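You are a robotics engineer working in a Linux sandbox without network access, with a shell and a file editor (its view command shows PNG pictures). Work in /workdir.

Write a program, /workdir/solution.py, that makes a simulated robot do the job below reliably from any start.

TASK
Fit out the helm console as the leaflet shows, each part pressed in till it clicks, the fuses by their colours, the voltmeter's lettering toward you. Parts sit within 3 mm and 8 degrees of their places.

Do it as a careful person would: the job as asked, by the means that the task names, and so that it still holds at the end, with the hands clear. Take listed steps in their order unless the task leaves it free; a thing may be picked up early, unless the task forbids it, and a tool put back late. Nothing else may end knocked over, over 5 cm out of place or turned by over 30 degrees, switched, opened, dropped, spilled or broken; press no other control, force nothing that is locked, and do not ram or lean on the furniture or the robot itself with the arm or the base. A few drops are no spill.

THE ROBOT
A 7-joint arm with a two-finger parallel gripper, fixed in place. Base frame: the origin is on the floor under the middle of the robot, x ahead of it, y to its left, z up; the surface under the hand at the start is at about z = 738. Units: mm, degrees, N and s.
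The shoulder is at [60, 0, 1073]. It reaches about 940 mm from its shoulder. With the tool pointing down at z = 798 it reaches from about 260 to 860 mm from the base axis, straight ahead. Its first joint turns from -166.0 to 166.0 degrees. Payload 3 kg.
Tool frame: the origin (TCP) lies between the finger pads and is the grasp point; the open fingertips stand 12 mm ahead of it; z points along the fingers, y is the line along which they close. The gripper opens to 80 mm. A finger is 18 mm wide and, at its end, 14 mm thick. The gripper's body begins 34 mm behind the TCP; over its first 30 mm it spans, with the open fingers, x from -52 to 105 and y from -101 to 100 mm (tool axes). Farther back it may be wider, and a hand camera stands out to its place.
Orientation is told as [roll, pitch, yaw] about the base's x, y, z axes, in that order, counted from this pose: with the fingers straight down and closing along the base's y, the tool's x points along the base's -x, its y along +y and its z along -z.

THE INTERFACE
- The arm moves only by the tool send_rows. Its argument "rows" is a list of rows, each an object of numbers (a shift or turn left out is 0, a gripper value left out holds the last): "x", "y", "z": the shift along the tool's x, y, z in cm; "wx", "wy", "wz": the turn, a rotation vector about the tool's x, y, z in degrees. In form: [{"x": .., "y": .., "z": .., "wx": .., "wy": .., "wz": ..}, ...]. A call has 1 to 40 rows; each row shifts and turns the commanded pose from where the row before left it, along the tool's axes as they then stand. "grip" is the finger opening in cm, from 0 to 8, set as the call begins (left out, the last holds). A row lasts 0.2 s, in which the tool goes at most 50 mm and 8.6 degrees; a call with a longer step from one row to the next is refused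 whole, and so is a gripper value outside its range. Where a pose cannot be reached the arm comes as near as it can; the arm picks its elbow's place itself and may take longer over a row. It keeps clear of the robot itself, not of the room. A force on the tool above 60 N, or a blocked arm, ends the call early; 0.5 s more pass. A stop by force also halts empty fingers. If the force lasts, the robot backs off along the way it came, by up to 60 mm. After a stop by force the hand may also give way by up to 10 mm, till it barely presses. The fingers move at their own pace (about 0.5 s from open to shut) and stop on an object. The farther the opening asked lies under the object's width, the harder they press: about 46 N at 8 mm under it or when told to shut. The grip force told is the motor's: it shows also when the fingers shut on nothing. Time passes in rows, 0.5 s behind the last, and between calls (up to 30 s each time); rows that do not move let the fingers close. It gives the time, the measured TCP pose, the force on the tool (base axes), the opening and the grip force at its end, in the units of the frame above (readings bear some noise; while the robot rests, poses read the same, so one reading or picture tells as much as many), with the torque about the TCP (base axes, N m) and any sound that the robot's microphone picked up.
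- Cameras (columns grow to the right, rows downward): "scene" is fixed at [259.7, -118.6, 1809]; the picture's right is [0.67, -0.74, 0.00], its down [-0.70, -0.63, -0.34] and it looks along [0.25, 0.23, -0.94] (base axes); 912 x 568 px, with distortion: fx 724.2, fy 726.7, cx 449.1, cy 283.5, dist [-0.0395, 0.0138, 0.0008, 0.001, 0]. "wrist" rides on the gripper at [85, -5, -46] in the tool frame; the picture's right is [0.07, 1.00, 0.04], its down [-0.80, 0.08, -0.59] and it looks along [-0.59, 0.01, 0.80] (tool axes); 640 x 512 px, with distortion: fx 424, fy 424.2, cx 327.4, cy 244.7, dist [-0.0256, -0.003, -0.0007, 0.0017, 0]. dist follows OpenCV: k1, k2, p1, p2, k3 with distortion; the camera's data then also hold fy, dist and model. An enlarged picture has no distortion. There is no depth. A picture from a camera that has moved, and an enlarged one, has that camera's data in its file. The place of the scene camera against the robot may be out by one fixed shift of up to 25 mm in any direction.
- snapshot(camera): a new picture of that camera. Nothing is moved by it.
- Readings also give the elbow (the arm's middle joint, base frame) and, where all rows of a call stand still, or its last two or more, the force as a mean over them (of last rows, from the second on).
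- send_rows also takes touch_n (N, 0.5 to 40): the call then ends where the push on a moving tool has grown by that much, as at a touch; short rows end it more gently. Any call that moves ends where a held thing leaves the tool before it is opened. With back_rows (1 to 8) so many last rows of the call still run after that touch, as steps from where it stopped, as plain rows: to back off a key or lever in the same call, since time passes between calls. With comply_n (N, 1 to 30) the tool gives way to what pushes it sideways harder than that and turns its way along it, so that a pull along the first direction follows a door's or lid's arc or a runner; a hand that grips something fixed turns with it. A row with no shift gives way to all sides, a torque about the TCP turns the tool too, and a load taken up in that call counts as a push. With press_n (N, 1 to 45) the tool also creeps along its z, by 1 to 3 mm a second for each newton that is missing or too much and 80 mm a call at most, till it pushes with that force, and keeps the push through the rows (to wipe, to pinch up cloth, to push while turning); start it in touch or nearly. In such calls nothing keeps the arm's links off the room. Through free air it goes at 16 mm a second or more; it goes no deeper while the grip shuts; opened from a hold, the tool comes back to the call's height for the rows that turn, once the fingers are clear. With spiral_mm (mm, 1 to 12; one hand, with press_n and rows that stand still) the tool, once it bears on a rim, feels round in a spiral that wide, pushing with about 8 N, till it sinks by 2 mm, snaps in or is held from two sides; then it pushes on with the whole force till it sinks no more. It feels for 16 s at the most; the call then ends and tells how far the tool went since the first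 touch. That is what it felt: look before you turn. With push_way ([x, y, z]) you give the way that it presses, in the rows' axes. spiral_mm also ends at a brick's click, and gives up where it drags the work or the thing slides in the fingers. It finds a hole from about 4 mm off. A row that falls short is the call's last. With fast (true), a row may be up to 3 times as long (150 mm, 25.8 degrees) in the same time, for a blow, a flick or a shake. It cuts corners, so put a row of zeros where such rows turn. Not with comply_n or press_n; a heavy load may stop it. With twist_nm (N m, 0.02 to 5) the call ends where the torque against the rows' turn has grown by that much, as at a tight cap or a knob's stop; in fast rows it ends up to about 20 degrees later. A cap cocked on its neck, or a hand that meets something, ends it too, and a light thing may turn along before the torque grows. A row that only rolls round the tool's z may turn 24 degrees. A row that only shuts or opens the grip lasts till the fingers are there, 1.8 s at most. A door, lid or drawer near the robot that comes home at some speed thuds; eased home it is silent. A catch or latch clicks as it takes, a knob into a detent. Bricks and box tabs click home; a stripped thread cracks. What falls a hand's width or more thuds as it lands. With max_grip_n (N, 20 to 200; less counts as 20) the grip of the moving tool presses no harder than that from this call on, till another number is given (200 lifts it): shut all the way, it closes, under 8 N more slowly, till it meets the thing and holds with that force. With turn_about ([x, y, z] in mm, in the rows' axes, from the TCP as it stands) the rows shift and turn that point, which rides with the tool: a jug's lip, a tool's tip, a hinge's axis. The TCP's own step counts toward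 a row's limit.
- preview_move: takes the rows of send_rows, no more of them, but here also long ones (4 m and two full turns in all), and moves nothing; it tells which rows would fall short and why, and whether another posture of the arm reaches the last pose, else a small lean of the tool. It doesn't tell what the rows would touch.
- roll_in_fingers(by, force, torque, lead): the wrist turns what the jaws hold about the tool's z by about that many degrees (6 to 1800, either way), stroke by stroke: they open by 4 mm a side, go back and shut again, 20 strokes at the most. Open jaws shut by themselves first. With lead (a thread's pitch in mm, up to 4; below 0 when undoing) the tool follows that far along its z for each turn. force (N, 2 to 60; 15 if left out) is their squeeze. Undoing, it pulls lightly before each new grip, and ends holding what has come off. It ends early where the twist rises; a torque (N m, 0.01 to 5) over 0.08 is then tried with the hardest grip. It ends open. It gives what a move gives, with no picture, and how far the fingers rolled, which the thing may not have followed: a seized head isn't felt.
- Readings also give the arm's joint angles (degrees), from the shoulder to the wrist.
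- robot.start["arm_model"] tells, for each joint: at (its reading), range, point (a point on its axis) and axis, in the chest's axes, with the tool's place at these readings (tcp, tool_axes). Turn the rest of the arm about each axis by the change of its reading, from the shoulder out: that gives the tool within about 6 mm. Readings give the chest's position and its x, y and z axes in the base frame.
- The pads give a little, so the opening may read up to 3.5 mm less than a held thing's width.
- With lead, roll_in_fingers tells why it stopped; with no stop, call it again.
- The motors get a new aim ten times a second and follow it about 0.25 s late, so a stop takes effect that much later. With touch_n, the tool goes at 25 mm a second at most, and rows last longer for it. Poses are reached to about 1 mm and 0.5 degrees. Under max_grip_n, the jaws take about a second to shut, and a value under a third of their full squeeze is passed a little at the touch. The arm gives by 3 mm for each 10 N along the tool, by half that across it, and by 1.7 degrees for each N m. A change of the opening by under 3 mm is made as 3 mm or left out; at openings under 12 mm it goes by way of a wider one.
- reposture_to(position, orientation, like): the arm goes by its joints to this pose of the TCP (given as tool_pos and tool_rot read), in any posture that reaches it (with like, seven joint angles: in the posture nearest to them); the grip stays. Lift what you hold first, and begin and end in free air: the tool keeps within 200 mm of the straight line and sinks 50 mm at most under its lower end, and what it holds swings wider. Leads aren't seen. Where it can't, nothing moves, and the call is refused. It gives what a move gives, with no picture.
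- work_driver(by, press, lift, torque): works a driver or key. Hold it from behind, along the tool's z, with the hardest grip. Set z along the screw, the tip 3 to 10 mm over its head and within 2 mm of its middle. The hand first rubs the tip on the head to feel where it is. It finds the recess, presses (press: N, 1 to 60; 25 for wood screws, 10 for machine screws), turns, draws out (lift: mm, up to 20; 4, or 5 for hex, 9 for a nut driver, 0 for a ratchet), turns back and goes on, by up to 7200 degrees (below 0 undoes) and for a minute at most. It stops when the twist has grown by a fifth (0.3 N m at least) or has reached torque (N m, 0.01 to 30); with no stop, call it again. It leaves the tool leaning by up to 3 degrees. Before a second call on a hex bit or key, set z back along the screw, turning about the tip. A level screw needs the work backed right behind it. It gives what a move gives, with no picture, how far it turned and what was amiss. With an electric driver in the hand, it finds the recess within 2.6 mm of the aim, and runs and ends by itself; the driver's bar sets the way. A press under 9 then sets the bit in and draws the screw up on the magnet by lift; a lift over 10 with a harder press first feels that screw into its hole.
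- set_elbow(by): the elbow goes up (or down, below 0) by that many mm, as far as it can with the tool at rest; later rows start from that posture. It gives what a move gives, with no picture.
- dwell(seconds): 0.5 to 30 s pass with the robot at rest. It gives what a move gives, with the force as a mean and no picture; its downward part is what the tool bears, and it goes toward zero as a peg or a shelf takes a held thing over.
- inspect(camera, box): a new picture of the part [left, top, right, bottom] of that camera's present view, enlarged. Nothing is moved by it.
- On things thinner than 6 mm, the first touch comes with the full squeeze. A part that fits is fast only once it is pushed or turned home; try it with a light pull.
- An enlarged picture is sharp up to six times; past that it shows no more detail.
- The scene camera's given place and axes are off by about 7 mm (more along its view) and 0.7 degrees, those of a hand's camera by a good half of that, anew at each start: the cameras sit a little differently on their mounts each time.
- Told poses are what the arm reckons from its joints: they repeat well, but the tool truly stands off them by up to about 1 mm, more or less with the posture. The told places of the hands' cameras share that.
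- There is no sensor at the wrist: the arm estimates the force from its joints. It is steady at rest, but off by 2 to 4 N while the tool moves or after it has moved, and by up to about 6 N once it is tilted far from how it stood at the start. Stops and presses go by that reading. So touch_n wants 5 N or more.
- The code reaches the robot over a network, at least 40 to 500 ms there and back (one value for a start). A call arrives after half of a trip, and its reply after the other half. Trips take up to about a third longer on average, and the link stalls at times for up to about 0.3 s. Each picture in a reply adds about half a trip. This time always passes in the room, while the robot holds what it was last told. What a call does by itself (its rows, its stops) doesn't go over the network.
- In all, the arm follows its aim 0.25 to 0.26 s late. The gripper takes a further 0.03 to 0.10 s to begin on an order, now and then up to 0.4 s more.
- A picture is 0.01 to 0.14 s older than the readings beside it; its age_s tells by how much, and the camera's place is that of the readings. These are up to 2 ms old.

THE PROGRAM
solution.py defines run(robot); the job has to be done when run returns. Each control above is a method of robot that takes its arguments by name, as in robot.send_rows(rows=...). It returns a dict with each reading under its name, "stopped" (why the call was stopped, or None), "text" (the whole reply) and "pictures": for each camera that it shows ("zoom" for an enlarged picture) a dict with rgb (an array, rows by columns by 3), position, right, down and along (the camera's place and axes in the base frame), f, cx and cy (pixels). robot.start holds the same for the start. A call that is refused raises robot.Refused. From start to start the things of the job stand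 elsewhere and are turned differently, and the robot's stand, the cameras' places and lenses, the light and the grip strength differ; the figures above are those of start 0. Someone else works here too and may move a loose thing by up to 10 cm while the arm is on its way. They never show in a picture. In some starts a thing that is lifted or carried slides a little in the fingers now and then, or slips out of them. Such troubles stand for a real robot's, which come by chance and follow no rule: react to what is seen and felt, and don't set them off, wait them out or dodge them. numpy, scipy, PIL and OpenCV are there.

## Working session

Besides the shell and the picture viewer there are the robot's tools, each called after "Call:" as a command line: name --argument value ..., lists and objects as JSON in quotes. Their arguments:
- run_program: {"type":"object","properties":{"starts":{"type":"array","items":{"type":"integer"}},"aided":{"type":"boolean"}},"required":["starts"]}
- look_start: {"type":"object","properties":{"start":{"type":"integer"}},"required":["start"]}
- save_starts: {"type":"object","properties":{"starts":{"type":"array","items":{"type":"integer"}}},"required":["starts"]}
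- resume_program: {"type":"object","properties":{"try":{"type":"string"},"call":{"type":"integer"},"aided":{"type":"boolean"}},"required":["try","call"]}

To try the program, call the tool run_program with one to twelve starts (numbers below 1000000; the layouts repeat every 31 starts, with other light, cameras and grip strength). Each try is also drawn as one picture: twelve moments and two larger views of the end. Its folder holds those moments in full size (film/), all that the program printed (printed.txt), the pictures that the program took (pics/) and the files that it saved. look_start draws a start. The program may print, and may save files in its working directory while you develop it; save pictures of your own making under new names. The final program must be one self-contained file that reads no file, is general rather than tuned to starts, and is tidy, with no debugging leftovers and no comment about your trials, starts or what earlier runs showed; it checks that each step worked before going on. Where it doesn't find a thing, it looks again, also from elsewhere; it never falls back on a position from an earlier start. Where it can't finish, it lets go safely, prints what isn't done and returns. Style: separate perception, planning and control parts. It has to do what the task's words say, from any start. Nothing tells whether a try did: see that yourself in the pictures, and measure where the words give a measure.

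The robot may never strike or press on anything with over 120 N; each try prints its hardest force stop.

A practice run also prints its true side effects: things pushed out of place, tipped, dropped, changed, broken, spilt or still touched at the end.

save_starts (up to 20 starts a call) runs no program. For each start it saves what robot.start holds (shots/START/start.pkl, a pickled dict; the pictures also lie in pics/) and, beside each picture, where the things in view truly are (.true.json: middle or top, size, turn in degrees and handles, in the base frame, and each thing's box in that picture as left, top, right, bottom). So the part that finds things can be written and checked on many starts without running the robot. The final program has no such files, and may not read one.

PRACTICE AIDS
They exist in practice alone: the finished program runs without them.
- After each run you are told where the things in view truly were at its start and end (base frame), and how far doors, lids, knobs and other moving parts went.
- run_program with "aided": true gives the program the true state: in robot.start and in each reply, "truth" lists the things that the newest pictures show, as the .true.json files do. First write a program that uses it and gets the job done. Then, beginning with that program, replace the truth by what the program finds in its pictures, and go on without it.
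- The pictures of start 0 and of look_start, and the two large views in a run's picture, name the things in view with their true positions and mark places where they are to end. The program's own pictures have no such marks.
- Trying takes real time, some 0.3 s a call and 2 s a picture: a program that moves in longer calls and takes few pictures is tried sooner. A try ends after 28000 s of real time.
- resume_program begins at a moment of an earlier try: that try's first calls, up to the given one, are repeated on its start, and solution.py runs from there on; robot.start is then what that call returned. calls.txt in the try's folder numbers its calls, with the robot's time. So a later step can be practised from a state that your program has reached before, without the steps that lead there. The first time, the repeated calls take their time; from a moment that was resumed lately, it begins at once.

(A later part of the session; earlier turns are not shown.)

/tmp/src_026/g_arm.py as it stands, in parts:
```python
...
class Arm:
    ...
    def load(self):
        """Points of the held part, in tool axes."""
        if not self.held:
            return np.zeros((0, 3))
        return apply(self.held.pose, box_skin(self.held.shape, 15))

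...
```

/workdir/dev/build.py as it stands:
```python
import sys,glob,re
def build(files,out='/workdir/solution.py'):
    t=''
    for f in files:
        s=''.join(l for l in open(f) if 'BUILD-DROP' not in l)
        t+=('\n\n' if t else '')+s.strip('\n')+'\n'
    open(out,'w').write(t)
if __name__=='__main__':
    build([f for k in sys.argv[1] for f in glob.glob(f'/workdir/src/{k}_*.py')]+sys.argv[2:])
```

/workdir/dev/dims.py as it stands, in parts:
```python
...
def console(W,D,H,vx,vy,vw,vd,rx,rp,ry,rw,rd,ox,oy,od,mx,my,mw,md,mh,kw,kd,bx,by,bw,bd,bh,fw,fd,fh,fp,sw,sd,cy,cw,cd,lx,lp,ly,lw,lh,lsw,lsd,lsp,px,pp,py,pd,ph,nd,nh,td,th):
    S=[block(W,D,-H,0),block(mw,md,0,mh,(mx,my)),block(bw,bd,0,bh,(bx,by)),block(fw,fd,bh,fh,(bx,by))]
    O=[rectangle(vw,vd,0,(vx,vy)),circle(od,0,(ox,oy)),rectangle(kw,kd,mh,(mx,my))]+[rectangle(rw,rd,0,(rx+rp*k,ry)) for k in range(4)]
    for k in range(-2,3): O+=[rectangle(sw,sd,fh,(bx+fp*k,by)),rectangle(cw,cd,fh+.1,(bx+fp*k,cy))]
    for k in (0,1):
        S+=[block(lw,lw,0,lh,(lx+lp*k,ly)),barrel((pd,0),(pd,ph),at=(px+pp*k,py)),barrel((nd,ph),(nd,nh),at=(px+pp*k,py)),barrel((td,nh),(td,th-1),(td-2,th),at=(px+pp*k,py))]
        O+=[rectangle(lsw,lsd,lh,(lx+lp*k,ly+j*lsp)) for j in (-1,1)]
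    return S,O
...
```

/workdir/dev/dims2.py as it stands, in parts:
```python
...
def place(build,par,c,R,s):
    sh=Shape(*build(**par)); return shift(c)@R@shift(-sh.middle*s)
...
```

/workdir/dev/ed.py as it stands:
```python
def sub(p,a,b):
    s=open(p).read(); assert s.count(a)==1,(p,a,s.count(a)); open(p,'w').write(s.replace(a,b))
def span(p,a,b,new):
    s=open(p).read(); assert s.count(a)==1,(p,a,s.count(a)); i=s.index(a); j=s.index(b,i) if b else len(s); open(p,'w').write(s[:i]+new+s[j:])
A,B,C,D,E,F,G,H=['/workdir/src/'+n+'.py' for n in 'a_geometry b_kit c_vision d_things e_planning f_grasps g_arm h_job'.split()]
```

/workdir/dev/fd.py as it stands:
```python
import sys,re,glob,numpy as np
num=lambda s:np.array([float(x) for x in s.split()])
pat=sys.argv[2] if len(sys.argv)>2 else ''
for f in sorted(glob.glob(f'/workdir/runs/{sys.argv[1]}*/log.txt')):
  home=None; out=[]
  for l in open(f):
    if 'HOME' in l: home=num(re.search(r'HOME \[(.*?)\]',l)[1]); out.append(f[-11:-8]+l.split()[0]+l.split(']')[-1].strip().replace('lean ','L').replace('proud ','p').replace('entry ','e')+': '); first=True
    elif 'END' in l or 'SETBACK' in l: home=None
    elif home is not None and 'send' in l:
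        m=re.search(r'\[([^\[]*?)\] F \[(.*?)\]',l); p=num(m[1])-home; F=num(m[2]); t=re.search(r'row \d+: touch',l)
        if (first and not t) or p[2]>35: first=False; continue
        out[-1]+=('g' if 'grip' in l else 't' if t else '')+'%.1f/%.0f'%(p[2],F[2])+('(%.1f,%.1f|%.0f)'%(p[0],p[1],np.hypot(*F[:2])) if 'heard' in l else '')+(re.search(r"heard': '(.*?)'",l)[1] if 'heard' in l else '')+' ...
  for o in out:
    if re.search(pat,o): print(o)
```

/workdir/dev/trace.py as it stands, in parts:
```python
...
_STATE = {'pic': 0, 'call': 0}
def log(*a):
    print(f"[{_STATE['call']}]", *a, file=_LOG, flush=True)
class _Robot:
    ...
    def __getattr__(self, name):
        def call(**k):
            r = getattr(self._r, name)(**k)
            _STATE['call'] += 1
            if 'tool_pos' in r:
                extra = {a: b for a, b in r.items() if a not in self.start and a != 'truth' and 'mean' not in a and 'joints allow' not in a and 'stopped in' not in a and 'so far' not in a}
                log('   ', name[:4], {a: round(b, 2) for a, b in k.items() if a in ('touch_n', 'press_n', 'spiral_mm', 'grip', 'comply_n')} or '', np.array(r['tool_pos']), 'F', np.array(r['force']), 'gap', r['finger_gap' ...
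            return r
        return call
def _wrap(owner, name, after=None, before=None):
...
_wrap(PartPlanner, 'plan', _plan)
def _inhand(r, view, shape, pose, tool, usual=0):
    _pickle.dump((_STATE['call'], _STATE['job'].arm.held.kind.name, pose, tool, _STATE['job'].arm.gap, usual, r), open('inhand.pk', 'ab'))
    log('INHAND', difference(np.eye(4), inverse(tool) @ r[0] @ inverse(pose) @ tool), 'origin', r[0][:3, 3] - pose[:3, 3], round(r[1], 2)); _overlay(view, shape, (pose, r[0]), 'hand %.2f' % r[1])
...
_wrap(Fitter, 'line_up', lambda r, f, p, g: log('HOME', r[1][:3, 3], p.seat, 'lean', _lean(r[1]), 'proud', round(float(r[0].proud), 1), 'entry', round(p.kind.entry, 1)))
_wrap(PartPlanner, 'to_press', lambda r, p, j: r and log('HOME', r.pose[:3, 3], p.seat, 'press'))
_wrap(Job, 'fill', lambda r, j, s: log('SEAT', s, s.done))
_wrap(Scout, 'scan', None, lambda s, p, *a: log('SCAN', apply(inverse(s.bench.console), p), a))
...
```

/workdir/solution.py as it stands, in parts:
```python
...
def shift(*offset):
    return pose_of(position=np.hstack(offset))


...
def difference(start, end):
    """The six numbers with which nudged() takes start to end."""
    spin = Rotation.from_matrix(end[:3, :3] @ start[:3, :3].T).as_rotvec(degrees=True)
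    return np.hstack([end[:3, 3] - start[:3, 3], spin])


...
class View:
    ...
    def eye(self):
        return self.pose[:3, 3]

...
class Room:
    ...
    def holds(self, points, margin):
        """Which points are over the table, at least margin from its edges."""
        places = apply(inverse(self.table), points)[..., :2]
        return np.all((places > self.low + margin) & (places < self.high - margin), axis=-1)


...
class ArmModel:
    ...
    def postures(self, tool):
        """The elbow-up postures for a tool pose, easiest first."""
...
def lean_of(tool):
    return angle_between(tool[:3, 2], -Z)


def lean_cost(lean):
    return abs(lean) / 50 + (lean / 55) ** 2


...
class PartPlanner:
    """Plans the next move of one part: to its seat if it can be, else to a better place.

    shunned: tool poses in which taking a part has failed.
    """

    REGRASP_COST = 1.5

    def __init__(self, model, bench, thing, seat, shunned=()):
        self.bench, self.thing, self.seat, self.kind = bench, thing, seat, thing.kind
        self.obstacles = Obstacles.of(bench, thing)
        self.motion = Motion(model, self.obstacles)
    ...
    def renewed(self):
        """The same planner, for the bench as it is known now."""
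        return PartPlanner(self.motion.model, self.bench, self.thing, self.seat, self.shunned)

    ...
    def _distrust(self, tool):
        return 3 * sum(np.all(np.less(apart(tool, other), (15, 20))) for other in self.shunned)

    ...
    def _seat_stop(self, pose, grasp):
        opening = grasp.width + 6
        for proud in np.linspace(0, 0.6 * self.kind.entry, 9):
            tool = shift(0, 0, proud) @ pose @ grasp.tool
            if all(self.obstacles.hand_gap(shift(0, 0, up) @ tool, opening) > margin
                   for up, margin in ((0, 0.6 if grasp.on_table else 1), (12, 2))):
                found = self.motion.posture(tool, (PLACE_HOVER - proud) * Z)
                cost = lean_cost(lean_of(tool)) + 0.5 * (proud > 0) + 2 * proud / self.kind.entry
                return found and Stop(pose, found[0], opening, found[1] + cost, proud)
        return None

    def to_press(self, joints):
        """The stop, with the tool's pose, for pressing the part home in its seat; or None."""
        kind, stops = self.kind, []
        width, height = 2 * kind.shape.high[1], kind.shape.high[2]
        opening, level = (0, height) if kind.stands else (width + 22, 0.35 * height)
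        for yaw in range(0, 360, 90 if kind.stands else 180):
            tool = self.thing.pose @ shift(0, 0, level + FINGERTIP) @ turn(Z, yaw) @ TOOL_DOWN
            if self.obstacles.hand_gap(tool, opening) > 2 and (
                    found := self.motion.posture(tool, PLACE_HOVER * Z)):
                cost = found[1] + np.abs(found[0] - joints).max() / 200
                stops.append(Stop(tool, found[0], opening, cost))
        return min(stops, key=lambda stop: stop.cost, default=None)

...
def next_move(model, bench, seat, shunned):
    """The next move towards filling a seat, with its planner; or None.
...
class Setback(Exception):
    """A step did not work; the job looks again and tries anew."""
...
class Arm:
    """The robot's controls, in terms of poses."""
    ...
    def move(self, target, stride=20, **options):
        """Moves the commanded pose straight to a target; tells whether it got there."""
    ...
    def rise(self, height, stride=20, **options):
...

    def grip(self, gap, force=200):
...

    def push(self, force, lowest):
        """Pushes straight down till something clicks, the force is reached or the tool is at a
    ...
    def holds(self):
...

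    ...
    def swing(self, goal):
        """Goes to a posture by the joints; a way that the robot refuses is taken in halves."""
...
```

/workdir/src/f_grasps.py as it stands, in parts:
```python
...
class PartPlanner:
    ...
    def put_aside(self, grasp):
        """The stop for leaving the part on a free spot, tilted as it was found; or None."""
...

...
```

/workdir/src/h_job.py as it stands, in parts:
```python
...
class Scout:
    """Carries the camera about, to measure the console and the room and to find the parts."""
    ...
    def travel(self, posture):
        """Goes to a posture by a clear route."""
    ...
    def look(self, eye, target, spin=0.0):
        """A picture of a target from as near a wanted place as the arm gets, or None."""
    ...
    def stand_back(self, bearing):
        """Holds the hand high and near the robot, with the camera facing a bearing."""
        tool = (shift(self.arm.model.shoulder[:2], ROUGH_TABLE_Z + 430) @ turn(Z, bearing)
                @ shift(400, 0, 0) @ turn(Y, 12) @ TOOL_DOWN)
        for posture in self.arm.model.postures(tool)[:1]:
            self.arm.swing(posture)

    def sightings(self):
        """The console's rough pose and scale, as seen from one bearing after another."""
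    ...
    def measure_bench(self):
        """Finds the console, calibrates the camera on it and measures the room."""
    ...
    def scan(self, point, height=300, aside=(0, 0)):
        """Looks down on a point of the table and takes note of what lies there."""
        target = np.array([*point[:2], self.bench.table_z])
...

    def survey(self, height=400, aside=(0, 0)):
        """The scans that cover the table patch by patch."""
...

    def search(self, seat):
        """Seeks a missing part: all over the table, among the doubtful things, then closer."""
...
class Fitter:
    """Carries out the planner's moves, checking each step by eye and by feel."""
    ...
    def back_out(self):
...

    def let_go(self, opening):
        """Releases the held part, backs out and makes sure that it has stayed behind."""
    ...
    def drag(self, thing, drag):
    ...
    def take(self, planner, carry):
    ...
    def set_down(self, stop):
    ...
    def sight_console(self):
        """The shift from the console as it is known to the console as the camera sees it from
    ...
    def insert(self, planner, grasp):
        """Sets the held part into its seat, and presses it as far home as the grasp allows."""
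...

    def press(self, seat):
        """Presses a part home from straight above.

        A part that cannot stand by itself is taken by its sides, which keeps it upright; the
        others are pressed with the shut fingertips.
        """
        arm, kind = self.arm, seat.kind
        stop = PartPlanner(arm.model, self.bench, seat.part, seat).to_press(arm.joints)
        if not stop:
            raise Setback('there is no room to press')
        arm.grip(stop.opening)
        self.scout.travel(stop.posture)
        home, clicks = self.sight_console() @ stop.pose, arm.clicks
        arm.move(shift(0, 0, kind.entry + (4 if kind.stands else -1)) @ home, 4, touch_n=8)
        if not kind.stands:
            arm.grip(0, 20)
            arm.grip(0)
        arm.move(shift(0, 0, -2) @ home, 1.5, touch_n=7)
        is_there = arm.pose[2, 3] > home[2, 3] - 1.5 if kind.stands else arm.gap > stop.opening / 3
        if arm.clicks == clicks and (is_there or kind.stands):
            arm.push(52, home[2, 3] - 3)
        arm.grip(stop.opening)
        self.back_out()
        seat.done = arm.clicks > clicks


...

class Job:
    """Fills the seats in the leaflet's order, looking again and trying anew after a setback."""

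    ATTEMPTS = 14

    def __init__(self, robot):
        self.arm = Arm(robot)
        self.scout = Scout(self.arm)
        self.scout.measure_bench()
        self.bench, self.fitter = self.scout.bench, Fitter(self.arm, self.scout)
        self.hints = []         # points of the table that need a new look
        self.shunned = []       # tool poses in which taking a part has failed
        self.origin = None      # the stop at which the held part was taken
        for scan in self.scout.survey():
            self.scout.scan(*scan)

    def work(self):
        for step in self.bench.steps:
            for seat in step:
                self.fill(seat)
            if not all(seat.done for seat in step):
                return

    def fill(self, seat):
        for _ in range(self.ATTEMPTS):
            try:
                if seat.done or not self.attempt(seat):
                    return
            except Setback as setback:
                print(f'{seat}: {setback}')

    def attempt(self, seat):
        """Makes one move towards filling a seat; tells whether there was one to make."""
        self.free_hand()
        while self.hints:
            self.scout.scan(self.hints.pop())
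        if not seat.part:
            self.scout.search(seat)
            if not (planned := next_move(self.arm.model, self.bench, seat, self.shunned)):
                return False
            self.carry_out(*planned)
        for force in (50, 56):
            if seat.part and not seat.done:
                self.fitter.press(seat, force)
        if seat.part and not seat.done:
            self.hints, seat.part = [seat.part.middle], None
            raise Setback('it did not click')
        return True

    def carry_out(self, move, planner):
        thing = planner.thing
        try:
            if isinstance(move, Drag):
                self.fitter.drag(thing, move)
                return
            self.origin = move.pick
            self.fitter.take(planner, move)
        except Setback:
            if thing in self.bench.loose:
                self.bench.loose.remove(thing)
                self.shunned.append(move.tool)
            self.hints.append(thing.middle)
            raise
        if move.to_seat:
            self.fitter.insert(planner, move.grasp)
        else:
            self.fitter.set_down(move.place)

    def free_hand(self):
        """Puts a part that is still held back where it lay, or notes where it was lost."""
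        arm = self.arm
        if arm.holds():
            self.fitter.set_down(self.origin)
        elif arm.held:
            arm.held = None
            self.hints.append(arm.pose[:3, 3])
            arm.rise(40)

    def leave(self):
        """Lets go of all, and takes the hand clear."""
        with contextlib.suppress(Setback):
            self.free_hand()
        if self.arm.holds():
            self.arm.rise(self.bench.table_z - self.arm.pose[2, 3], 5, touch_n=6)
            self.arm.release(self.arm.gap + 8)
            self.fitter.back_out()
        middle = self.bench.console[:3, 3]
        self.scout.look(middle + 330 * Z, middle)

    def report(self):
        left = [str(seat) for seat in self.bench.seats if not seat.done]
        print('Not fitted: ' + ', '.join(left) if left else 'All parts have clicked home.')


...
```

```bash
cd /workdir; python3 dev/fd.py 026 boot | cut -c1-210; python3 dev/fd.py 025 boot | cut -c1-170
```

```text
163[571]red boot L28 p0.0 e15.8: t4.5/1 4.4/6 4.4/12 4.3/16 4.5/5 4.4/9 4.3/15 4.3/20 3.6/25 -0.7/21 -2.6/27 -2.4/4 g-2.4/-0 
163[586]red boot press: 21.1/1 t4.5/1 4.4/6 4.3/13 4.3/20 4.2/26 4.2/30 3.0/34(-0.2,0.3|5)snap 3.1/4 g3.1/4 
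163[615]black boot L0 p0.0 e15.8: t4.6/1 4.5/6 4.5/11 4.5/16 4.7/2 4.6/7 4.5/12 4.5/16 4.4/19 4.4/23 3.3/24(0.8,-0.5|5)snap 3.2/1 g3.3/0 
164[573]red boot L0 p0.0 e16.0: t4.4/-1 4.4/4 4.3/10 4.3/14 4.4/2 4.3/6 4.3/10 4.3/15 4.2/19 4.2/23 1.5/23 1.0/27 0.9/31 0.8/35 -0.3/38(0.0,-0.1|1)snap -0.3/0 g-0.4/-1 
164[607]black boot L0 p0.0 e16.0: t15.3/1 12.8/0 9.9/1 6.0/1 4.4/9 4.3/16 4.2/17 4.3/3 4.3/7 4.2/12 4.2/16 4.2/20 4.1/24 4.1/29 3.5/31 2.0/32 1.8/37 0.5/38(-0.2,0.5|3)snap 0.6/2 g0.6/-0 
166[523]red boot L0 p0.0 e15.0: t4.2/1 4.1/6 4.0/12 3.9/17 4.1/3 4.1/6 4.0/10 3.9/14 3.9/17 2.9/18(-0.3,-0.6|0)snap 2.9/3 g2.4/2 
166[576]black boot L7 p0.0 e15.0: t14.5/1 14.5/6 14.4/11 14.6/16 14.6/1 
166[586]black boot L7 p0.0 e15.0: t14.5/2 14.6/6 14.5/10 14.5/16 14.5/21 14.5/25 14.5/3 
166[598]black boot L7 p0.0 e15.0: t14.8/2 14.4/7 14.4/12 8.1/3 3.5/9 3.1/21 3.0/26 2.1/32(-1.4,-0.3|3)snap 2.1/3 g2.1/2 
167[546]red boot L0 p0.0 e15.4: t14.9/1 12.2/1 8.6/0 4.3/3 3.9/12 3.9/16 4.0/4 4.0/9 3.9/12 3.9/17 3.8/21 2.9/26(-1.2,-1.0|3)snap 2.9/4 g2.8/1 
167[579]black boot L0 p0.0 e15.4: t3.6/2 3.5/6 3.5/10 3.4/15 3.4/16 3.6/1 3.5/4 3.5/11 3.4/17 3.3/23 2.5/28 1.6/31 -0.6/33(0.0,-0.2|0)snap -0.6/3 g-0.6/1 
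168[503]red boot L0 p0.0 e14.5: t4.2/0 4.1/6 4.0/11 4.0/16 4.2/0 4.1/5 4.0/10 4.0/16 3.9/21 3.2/23(-0.3,-0.2|2)snap 3.2/-1 g3.1/-2 
168[532]black boot L0 p0.0 e14.5: t4.3/-1 4.4/4 4.3/8 4.3/12 4.3/13 4.5/-2 4.4/3 4.3/8 4.2/14 4.2/22 3.1/27(0.0,-0.2|4)snap 3.1/1 g2.7/0 
169[513]red boot L10 p0.0 e15.7: t4.7/-0 4.6/5 4.6/9 4.5/16 4.5/16 4.6/2 4.6/6 4.5/12 4.5/15 4.4/20 3.8/23(0.6,0.2|3)snap 3.8/0 g3.5/-0 
169[543]black boot L0 p0.0 e15.7: t16.4/-1 13.6/-1 9.6/-1 6.1/1 6.0/11 5.9/15 6.2/-0 5.8/6 5.7/11 5.6/17 4.7/22(0.3,-0.3|4)snap 4.7/0 g4.6/-1 
170[566]red boot L0 p0.0 e14.6: t14.2/-1 11.6/1 9.7/1 6.5/4 4.2/8 4.1/15 4.1/16 4.3/2 4.3/7 4.2/10 4.1/14 4.0/18 3.1/19(0.9,0.0|6)snap 3.1/2 g3.1/0 
170[599]black boot L0 p0.0 e14.6: t14.1/1 11.4/0 7.1/0 3.8/4 3.8/13 3.8/17 3.9/3 3.9/7 3.8/11 3.8/16 3.7/22 2.7/24(-0.2,-0.7|2)snap 2.7/2 g2.8/-0 
171[576]red boot L0 p0.0 e14.6: t14.3/1 14.3/4 14.3/9 14.3/13 14.3/17 14.3/2 
171[587]red boot L1 p0.0 e14.6: t14.6/1 14.5/7 14.5/12 14.4/18 14.4/24 14.3/1 
171[598]red boot L0 p0.0 e14.6: t13.9/1 10.6/1 7.8/3 3.9/3 3.6/13 2.5/16(0.9,-0.9|6)snap 2.5/3 g2.5/1 
171[623]black boot L1 p0.0 e14.6: t13.9/1 13.9/6 9.6/1 4.5/1 4.2/15 4.1/17 4.3/1 4.2/7 4.1/11 4.1/15 4.0/21 3.9/27 2.6/30(0.6,-1.1|6)snap 2.6/4 g2.5/0 
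172[534]red boot L10 p0.0 e14.7: t3.3/-1(-0.4,-0.3|2)snap g4.3/-1 
172[553]black boot L0 p0.0 e14.7: t14.6/0 12.1/0 9.0/0 4.8/0 3.5/7(-0.3,-0.1|1)snap 3.5/1 g3.5/0 
173[518]red boot L0 p0.0 e14.5: t4.2/2 3.5/6 3.3/9 2.4/10(-0.5,-0.4|0)snap 2.3/3 g2.3/0 
173[541]black boot L20 p0.0 e14.5: t12.9/1 12.6/4 8.6/0 3.6/1 1.9/7(-0.6,0.2|3)snap 1.9/2 g1.7/0 
174[539]red boot L0 p0.0 e15.9: t4.3/-2 4.2/2 4.2/7 4.0/13 4.0/13 4.2/-1 4.1/3 4.1/7 4.0/11 3.1/15 1.4/15 1.0/22 0.9/28 -3.1/27(0.0,0.0|3)snap -3.0/3 g-3.1/-1 
174[572]black boot L0 p0.0 e15.9: t4.4/-1 4.3/4 4.2/10 3.0/12 3.0/1 2.9/3 2.9/6 2.9/10 2.6/13 1.6/15 1.2/17 1.1/22 1.0/26 0.9/30 -2.9/-1(-0.8,-0.8|2)snap -2.9/-0 g-2.6/-2 
157[636]red boot L10 p0.0 e15.8: t4.5/2 4.3/7 3.3/9(0.2,-0.4|1)snap 3.3/2 g3.3/0 
157[658]black boot L0 p0.0 e15.8: t4.8/2 4.7/7 4.6/14 3.8/16(0.3,-0.7|2)snap 3.8/4 g3.4/1 
158[496]red boot L0 p0.0 e14.6: t14.3/-0 11.6/2 8.9/3 5.5/3 4.3/11 4.1/18 4.4/3 4.3/9 4.2/14 4.1/19 3.1/22(0.0,-0.7|3)snap 3.1/5 g3.1/2 
158[526]black boot L0 p0.0 e14.6: t14.1/0 13.9/5 9.7/2 4.9/2 4.2/14 4.2/17 4.3/4 4.3/9 4.2/14 4.1/20 4.0/28 2.9/32(-0.6,0.1|4)snap 2.8/5 g2.8/4 
159[622]red boot L0 p0.0 e15.1: t4.4/1 4.2/6 4.1/12 2.8/13(0.0,-1.0|2)snap 2.8/3 g2.2/1 
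159[645]black boot L10 p0.0 e15.1: t14.1/0 11.4/-1 7.6/-0 3.9/3 3.6/11 2.6/16(-0.4,0.6|5)snap 2.5/2 g2.7/0 
160[519]red boot L11 p0.0 e14.0: t4.3/2 4.3/6 4.2/10 4.2/14 4.1/16 4.4/1 4.3/7 4.2/12 4.1/18 4.0/24 4.0/29 2.7/32 0.3/32 -1.8/35(-0.2,0.4|4)snap -1.7/2 g-2.6/1 
160[552]black boot L0 p0.0 e14.0: t13.1/2 10.4/1 6.5/1 3.8/5 3.7/13 3.7/18 3.8/4 3.8/8 3.7/11 3.7/15 3.7/20 3.6/24 3.5/27 2.9/29 -0.1/30 -1.6/34(-0.5,-0.2|3)snap -1.6/5 g
161[558]red boot L11 p0.0 e16.2: t4.6/1 4.4/6 4.2/9 3.3/13(-0.7,-0.5|3)snap 3.3/-0 g3.2/-2 
161[583]black boot L0 p0.0 e16.2: t4.4/-2 4.2/4 2.9/9(-0.3,-0.1|3)snap 3.0/1 g1.6/-1 
162[561]red boot L0 p0.0 e15.1: t15.0/1 15.0/7 15.0/12 15.0/16 15.0/3 
162[571]red boot L1 p0.0 e15.1: t4.2/-0 4.1/6 4.0/12 3.9/17 2.9/21(-0.1,-0.4|3)snap 2.9/2 g2.9/0 
162[595]black boot L0 p0.0 e15.1: t4.7/-1 4.5/6 4.4/12 4.4/15 4.6/3 4.5/6 4.5/10 4.4/14 4.3/17 3.4/19(-0.9,-0.7|1)snap 3.4/3 g3.4/-0 
```

```bash
cd /workdir; ls runs/026_start168 | grep -v -E '^(ck|dbg_)'; ls runs/026_start168/film; ls runs/026_start168/pics | tail -4; ls runs | tail -5; ls; grep -n -i boot shots/0/pics/*scene*.true.json | head; python3 - <<'EOF'
import json,glob
f=glob.glob('/workdir/shots/0/**/*scene*.true.json',recursive=True)[0]
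d=json.load(open(f))
print(type(d)); 
for t in (d if isinstance(d,list) else d.get('things',d)):
    print(json.dumps(t)[:330]) if any(k in json.dumps(t) for k in ('boot','console')) else None
EOF
```

```text
calls.txt
film
film.png
inhand.pk
log.txt
pics
printed.txt
solution.py
00_0s.png
01_52s.png
02_86s.png
03_136s.png
04_194s.png
05_308s.png
06_423s.png
07_611s.png
08_714s.png
09_884s.png
10_1033s.png
11_1236s.png
836_zoom.json
836_zoom.png
844_wrist.json
844_wrist.png
026_start171
026_start172
026_start173
026_start174
027_start165
dev
pics
runs
shots
solution.py
src
start0
1:{"time_s": 0.0, "things": [{"name": "lamp rocker", "centre": [387.0, 518.0, 749.0], "size": [24.0, 43.0, 37.0], "yaw": 90.0, "tilt": 84, "foot_top_z": [735.0, 763.0], "box": [177, 193, 210, 222]}, {"name": "lamp rocker", "centre": [510.0, 354.0, 749.0], "size": [24.0, 43.0, 37.0], "yaw": -127.0, "tilt": 84, "foot_top_z": [735.0, 763.0], "box": [303, 203, 332, 231]}, {"name": "lamp rocker", "centre": [591.0, 491.0, 749.0], "size": [24.0, 43.0, 37.0], "yaw": -177.0, "tilt": 84, "foot_top_z": [735.0, 763.0], "box": [281, 118, 312, 150]}, {"name": "horn rocker", "centre": [411.0, 105.0, 749.0], "size": [24.0, 43.0, 37.0], "yaw": 39.0, "tilt": 84, "foot_top_z": [735.0, 763.0], "box": [372, 350, 402, 377]}, {"name": "voltmeter", "centre": [383.0, 330.0, 751.0], "size": [47.0, 29.0, 27.0], "yaw": 85.0, "tilt": 0, "foot_top_z": [738.0, 765.0], "box": [252, 262, 286, 298]}, {"name": "power outlet barrel", "centre": [644.0, 395.0, 756.0], "size": [35.0, 35.0, 38.0], "yaw": 62.0, "tilt": 0, "foot_top_z": [738.0, 775.0], "box": [347, 132, 369, 158]}, {"name": "main switch grip", "centre": [706.0, 418.0, 753.0], "size": [30.0, 30.0, 30.0], "yaw": 139.0, "tilt": 0, "foot_top_z": [738.0, 768.0], "box": [366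, 102, 384, 124]}, {"name": "cube relay", "centre": [394.0, 424.0, 751.0], "size": [26.0, 26.0, 34.0], "yaw": -128.0, "tilt": 90, "foot_top_z": [738.0, 764.0], "box": [224, 224, 246, 251]}, {"name": "cube relay", "centre": [470.0, 553.0, 751.0], "size": [26.0, 26.0, 34.0], "yaw": 25.0, "tilt": 90, "foot_top_z": [738.0, 764.0], "box": [204, 147, 228, 173]}, {"name": "terminal boot", "centre": [351.0, 109.0, 747.0], "size": [20.0, 20.0, 19.0], "yaw": 36.0, "tilt": 0, "foot_top_z": [738.0, 756.0], "box": [351, 385, 365, 400]}, {"name": "terminal boot", "centre": [496.0, 476.0, 747.0], "size": [20.0, 20.0, 19.0], "yaw": 157.0, "tilt": 0, "foot_top_z": [738.0, 756.0], "box": [254, 170, 268, 185]}, {"name": "blade fuse", "centre": [639.0, -160.0, 740.0], "size": [5.0, 18.0, 18.0], "yaw": 179.0, "tilt": 87, "foot_top_z": [737.0, 743.0], "box": [612, 364, 628, 379]}, {"name": "blade fuse", "centre": [641.0, -46.0, 740.0], "size": [5.0, 18.0, 18.0], "yaw": 64.0, "tilt": 87, "foot_top_z": [737.0, 743.0], "box": [555, 315, 570, 330]}, {"name": "blade fuse", "centre": [718.0, -208.0, 740.0], "size": [5.0, 18.0, 18.0], "yaw": -55.0, "tilt": 87, "foot_top_z": [737.0, 743.0], "box": [669, 348, 681, 361]}, {"name": "blade fuse", "centre": [594.0, -57.0, 740.0], "size": [5.0, 18.0, 18.0], "yaw": 96.0, "tilt": 87, "foot_top_z": [737.0, 743.0], "box": [541, 342, 557, 357]}, {"name": "blade fuse", "centre": [508.0, -41.0, 740.0], "size": [5.0, 18.0, 18.0], "yaw": -167.0, "tilt": 87, "foot_top_z": [737.0, 743.0], "box": [497, 374, 511, 390]}]}
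<class 'dict'>
{"name": "terminal boot", "centre": [351.0, 109.0, 747.0], "size": [20.0, 20.0, 19.0], "yaw": 36.0, "tilt": 0, "foot_top_z": [738.0, 756.0], "box": [351, 385, 365, 400]}
{"name": "terminal boot", "centre": [496.0, 476.0, 747.0], "size": [20.0, 20.0, 19.0], "yaw": 157.0, "tilt": 0, "foot_top_z": [738.0, 756.0], "box": [254, 170, 268, 185]}
```

```bash
cd /workdir/dev; python3 - <<'EOF'
from ed import *
span(H,"    def press(self, seat):","# =====",'''    def press(self, seat, pinch):
        """Presses a part home from straight above: pinched by its sides, which keeps it upright,
        or with the shut fingertips."""
        arm = self.arm
        stop = PartPlanner(arm.model, self.bench, seat.part, seat).to_press(arm.joints, pinch)
        if not stop:
            raise Setback('there is no room to press')
        arm.grip(stop.opening)
        self.scout.travel(stop.posture)
        home, clicks = self.sight_console() @ stop.pose, arm.clicks
        arm.move(shift(0, 0, seat.kind.entry + (-1 if pinch else 4)) @ home, 4, touch_n=8)
        if pinch:
            arm.grip(0, 20)
            arm.grip(0)
        is_there = not pinch or arm.gap > stop.opening / 3
        if is_there:
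            arm.move(shift(0, 0, -2) @ home, 1.5, touch_n=7)
            if arm.clicks == clicks:
                arm.push(52, home[2, 3] - 3)
        proud = arm.pose[2, 3] - home[2, 3]
        arm.grip(stop.opening)
        self.back_out()
        seat.done = arm.clicks > clicks or (not pinch and abs(proud) < 1)
        if not seat.done and (not is_there if pinch else proud < -2.5):
            seat.part = None
            raise Setback('the part is not in its seat')


''')
span(F,"    def to_press(self, joints):","            tool = self.thing.pose @ shift(0, 0, level",'''    def to_press(self, joints, pinch):
        """The stop, with the tool's pose, for pressing the part home in its seat; or None."""
        (_, half_width, height), stops = self.kind.shape.high, []
        opening, level = (2 * half_width + 22, 0.35 * height) if pinch else (0, height)
        for yaw in range(0, 360, 180 if pinch else 90):
''')
sub(F,'''                cost = lean_cost(lean_of(tool)) + 0.5 * (proud > 0) + 2 * proud / self.kind.entry
''','''                cost = (lean_cost(lean_of(tool)) + 0.5 * (proud > 0) + 2 * proud / self.kind.entry
                        + self._distrust(tool))
''')
sub(F,"    shunned: tool poses in which taking a part has failed.","    shunned: tool poses in which taking or fitting a part has failed.")
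span(H,"class Job:",None,'''class Job:
    """Fills the seats in the leaflet's order, looking again and trying anew after a setback."""

    ATTEMPTS = 16

    def __init__(self, robot):
        self.arm, self.mishaps = Arm(robot), (Setback, robot.Refused)
        self.scout = Scout(self.arm)
        self.scout.measure_bench()
        self.bench, self.fitter = self.scout.bench, Fitter(self.arm, self.scout)
        self.scans = self.scout.survey()        # the looks at the table that are due
        self.shunned = []                       # tool poses in which something has failed
        self.planned = None                     # the last move, and its planner

    def work(self):
        for step in self.bench.steps:
            for seat in step:
                self.fill(seat)
            if not all(seat.done for seat in step):
                return

    def fill(self, seat):
        for _ in range(self.ATTEMPTS):
            try:
                if seat.done or not self.attempt(seat):
                    return
            except self.mishaps as mishap:
                print(f'{seat}: {mishap}')

    def attempt(self, seat):
        """Makes one move towards filling a seat; tells whether there may be more to make."""
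        self.free_hand()
        while self.scans:
            self.scout.scan(*self.scans.pop())
        if not seat.part:
            self.scout.search(seat)
            self.planned = next_move(self.arm.model, self.bench, seat, self.shunned)
            if not self.planned:
                return False
            self.carry_out(*self.planned)
        for pinch in (not seat.kind.stands, not seat.kind.stands, False):
            if seat.part and not seat.done:
                self.fitter.press(seat, pinch)
        return not seat.part

    def carry_out(self, move, planner):
        thing = planner.thing
        try:
            if isinstance(move, Drag):
                self.fitter.drag(thing, move)
                return
            self.fitter.take(planner, move)
            if move.to_seat:
                self.fitter.insert(planner, move.grasp)
            else:
                self.fitter.set_down(move.place)
        except self.mishaps:
            if self.arm.holds():
                self.shunned.append(move.place.pose @ move.grasp.tool)
            else:
                self.scans.append((thing.middle,))
            if thing in self.bench.loose:
                self.bench.loose.remove(thing)
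                self.shunned.append(move.tool)
            raise

    def free_hand(self):
        """Puts a part that is still held down on the table, or notes where it was lost."""
        arm = self.arm
        if arm.holds():
            carry, planner = self.planned
            stop = planner.renewed().put_aside(carry.grasp) or carry.pick
            self.scans.append((stop.pose[:3, 3],))
            self.fitter.set_down(stop)
        elif arm.held:
            arm.held = None
            self.scans.append((arm.pose[:3, 3],))
            arm.rise(40)

    def leave(self):
        """Lets go of all, and takes the hand clear."""
        arm, middle = self.arm, self.bench.console[:3, 3]
        with contextlib.suppress(*self.mishaps):
            self.free_hand()
        with contextlib.suppress(*self.mishaps):
            if arm.holds():
                arm.rise(self.bench.table_z - arm.pose[2, 3], 5, touch_n=6)
                self.fitter.let_go(arm.gap + 10)
            self.scout.look(middle + 330 * Z, middle)

    def report(self):
        left = [str(seat) for seat in self.bench.seats if not seat.done]
        print('Not fitted: ' + ', '.join(left) if left else 'All parts are pressed home.')


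def run(robot):
    try:
        job = Job(robot)
    except (Setback, robot.Refused) as mishap:
        print(f'Nothing is fitted: {mishap}')
        return
    try:
        job.work()
    finally:
        job.leave()
        job.report()
''')
sub(H,'''        for posture in self.arm.model.postures(tool)[:1]:
            self.arm.swing(posture)
''','''        for posture in self.arm.model.postures(tool)[:1]:
            with contextlib.suppress(NoWay):
                self.arm.swing(posture)
''')
T='/workdir/dev/trace.py'
sub(T,"def _inhand(r, view, shape, pose, tool, usual=0):","def _inhand(r, view, shape, pose, tool, downs):\n    usual = len(downs)")
sub(T,"lambda r, p, j: r and","lambda r, p, *j: r and")
sub(T,"            return r\n        return call","            if 'truth' in r: _STATE['truth'] = r['truth']; _pickle.dump((_STATE['call'], r['truth']), open('truth.pk', 'ab'))\n            return r\n        return call")
sub(T,"_wrap(Job, 'fill',","""_wrap(Fitter, 'tap', lambda r, f, h, p: log('TAP', f.arm.held.kind.name, h[:3, 3], 'below rim %.1f' % (f.arm.held.kind.entry - r)))
_wrap(globals(), 'calibrate', lambda r, v, *a: log('CALIB', len(v), r[0][:3, 3], round(r[1], 4), difference(np.eye(4), r[2]).round(2).tolist(), round(r[3], 2)))
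_wrap(Job, 'fill',""")
EOF
cd ..; grep -n "hints\|origin\b" src/h_job.py; python3 dev/build.py abcdefgh dev/trace.py; python3 -c "import ast;ast.parse(open('solution.py').read())"; sed -n '/def tap/,/def press/p' src/h_job.py
```

```text
    def tap(self, home, proud):
        """Lowers the held part onto its seat; gives how far over home it comes to bear."""
        arm, kind, clicks = self.arm, self.arm.held.kind, self.arm.clicks
        arm.move(shift(0, 0, arm.aim[2, 3] - home[2, 3]) @ home, 5)
        if arm.move(shift(0, 0, kind.entry + 6) @ home, 5, touch_n=9):
            arm.move(shift(0, 0, proud - 1) @ home, 1.5, touch_n=7)
        self.feel_hold()
        if arm.clicks == clicks:
            arm.push(13, home[2, 3] + kind.entry - kind.lead - 0.5)
        return 0 if arm.clicks > clicks else arm.pose[2, 3] - home[2, 3]

    def feel_in(self, stop, home):
        """Taps about with the held part till it sinks below its seat's rim; gives the tool's pose
        at home, as it was felt."""
        kind, heights = self.arm.held.kind, []
        homes = [shift(stop.pose[:3, :2] @ spot) @ home for spot in TAP_SPOTS]
        for home in homes:
            heights.append(self.tap(home, stop.proud))
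            rim = sorted(heights)[-2] if len(heights) > 2 else kind.entry
            if heights[-1] < rim - kind.lead:
                return shift(0, 0, rim - kind.entry) @ home
            self.arm.rise(kind.entry, 5)
            if min(heights) < rim - kind.lead:
                break
        home = shift(0, 0, rim - kind.entry) @ homes[np.argmin(heights)]
        if self.tap(home, stop.proud) < kind.entry - 0.6 * kind.lead:
            return home
        self.arm.move(shift(0, 0, PLACE_HOVER) @ home, 5)
        raise Setback('the part does not enter its seat')

    def insert(self, planner, grasp):
        """Sets the held part into its seat, and presses it as far home as the grasp allows."""
        arm, held, clicks = self.arm, self.arm.held, self.arm.clicks
        stop, home = self.line_up(planner, grasp)
        home = self.feel_in(stop, home)
        if arm.clicks == clicks:
            arm.push(46, home[2, 3] + (stop.proud + 0.4 if stop.proud else -2.5))
        self.let_go(stop.opening)
        planner.seat.part, planner.seat.done = replace(held, pose=stop.pose), arm.clicks > clicks

    def press(self, seat, pinch):
```

```bash
cd /workdir; cat > dev/inject.py <<'EOF'
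_rng = np.random.default_rng(1)
_line_up = Fitter.line_up
def _inject(self, planner, grasp):
    stop, home = _line_up(self, planner, grasp)
    a, r = _rng.uniform(0, 2 * np.pi) + self.bench.scale * 1000, _rng.uniform(1.3, 2.8)
    off = r * np.array([np.cos(a), np.sin(a)])
    log('INJECT', off)
    return stop, shift(stop.pose[:3, :2] @ off) @ home
Fitter.line_up = _inject
EOF
python3 dev/build.py abcdefgh dev/trace.py dev/inject.py
```

```text
(no output)
```

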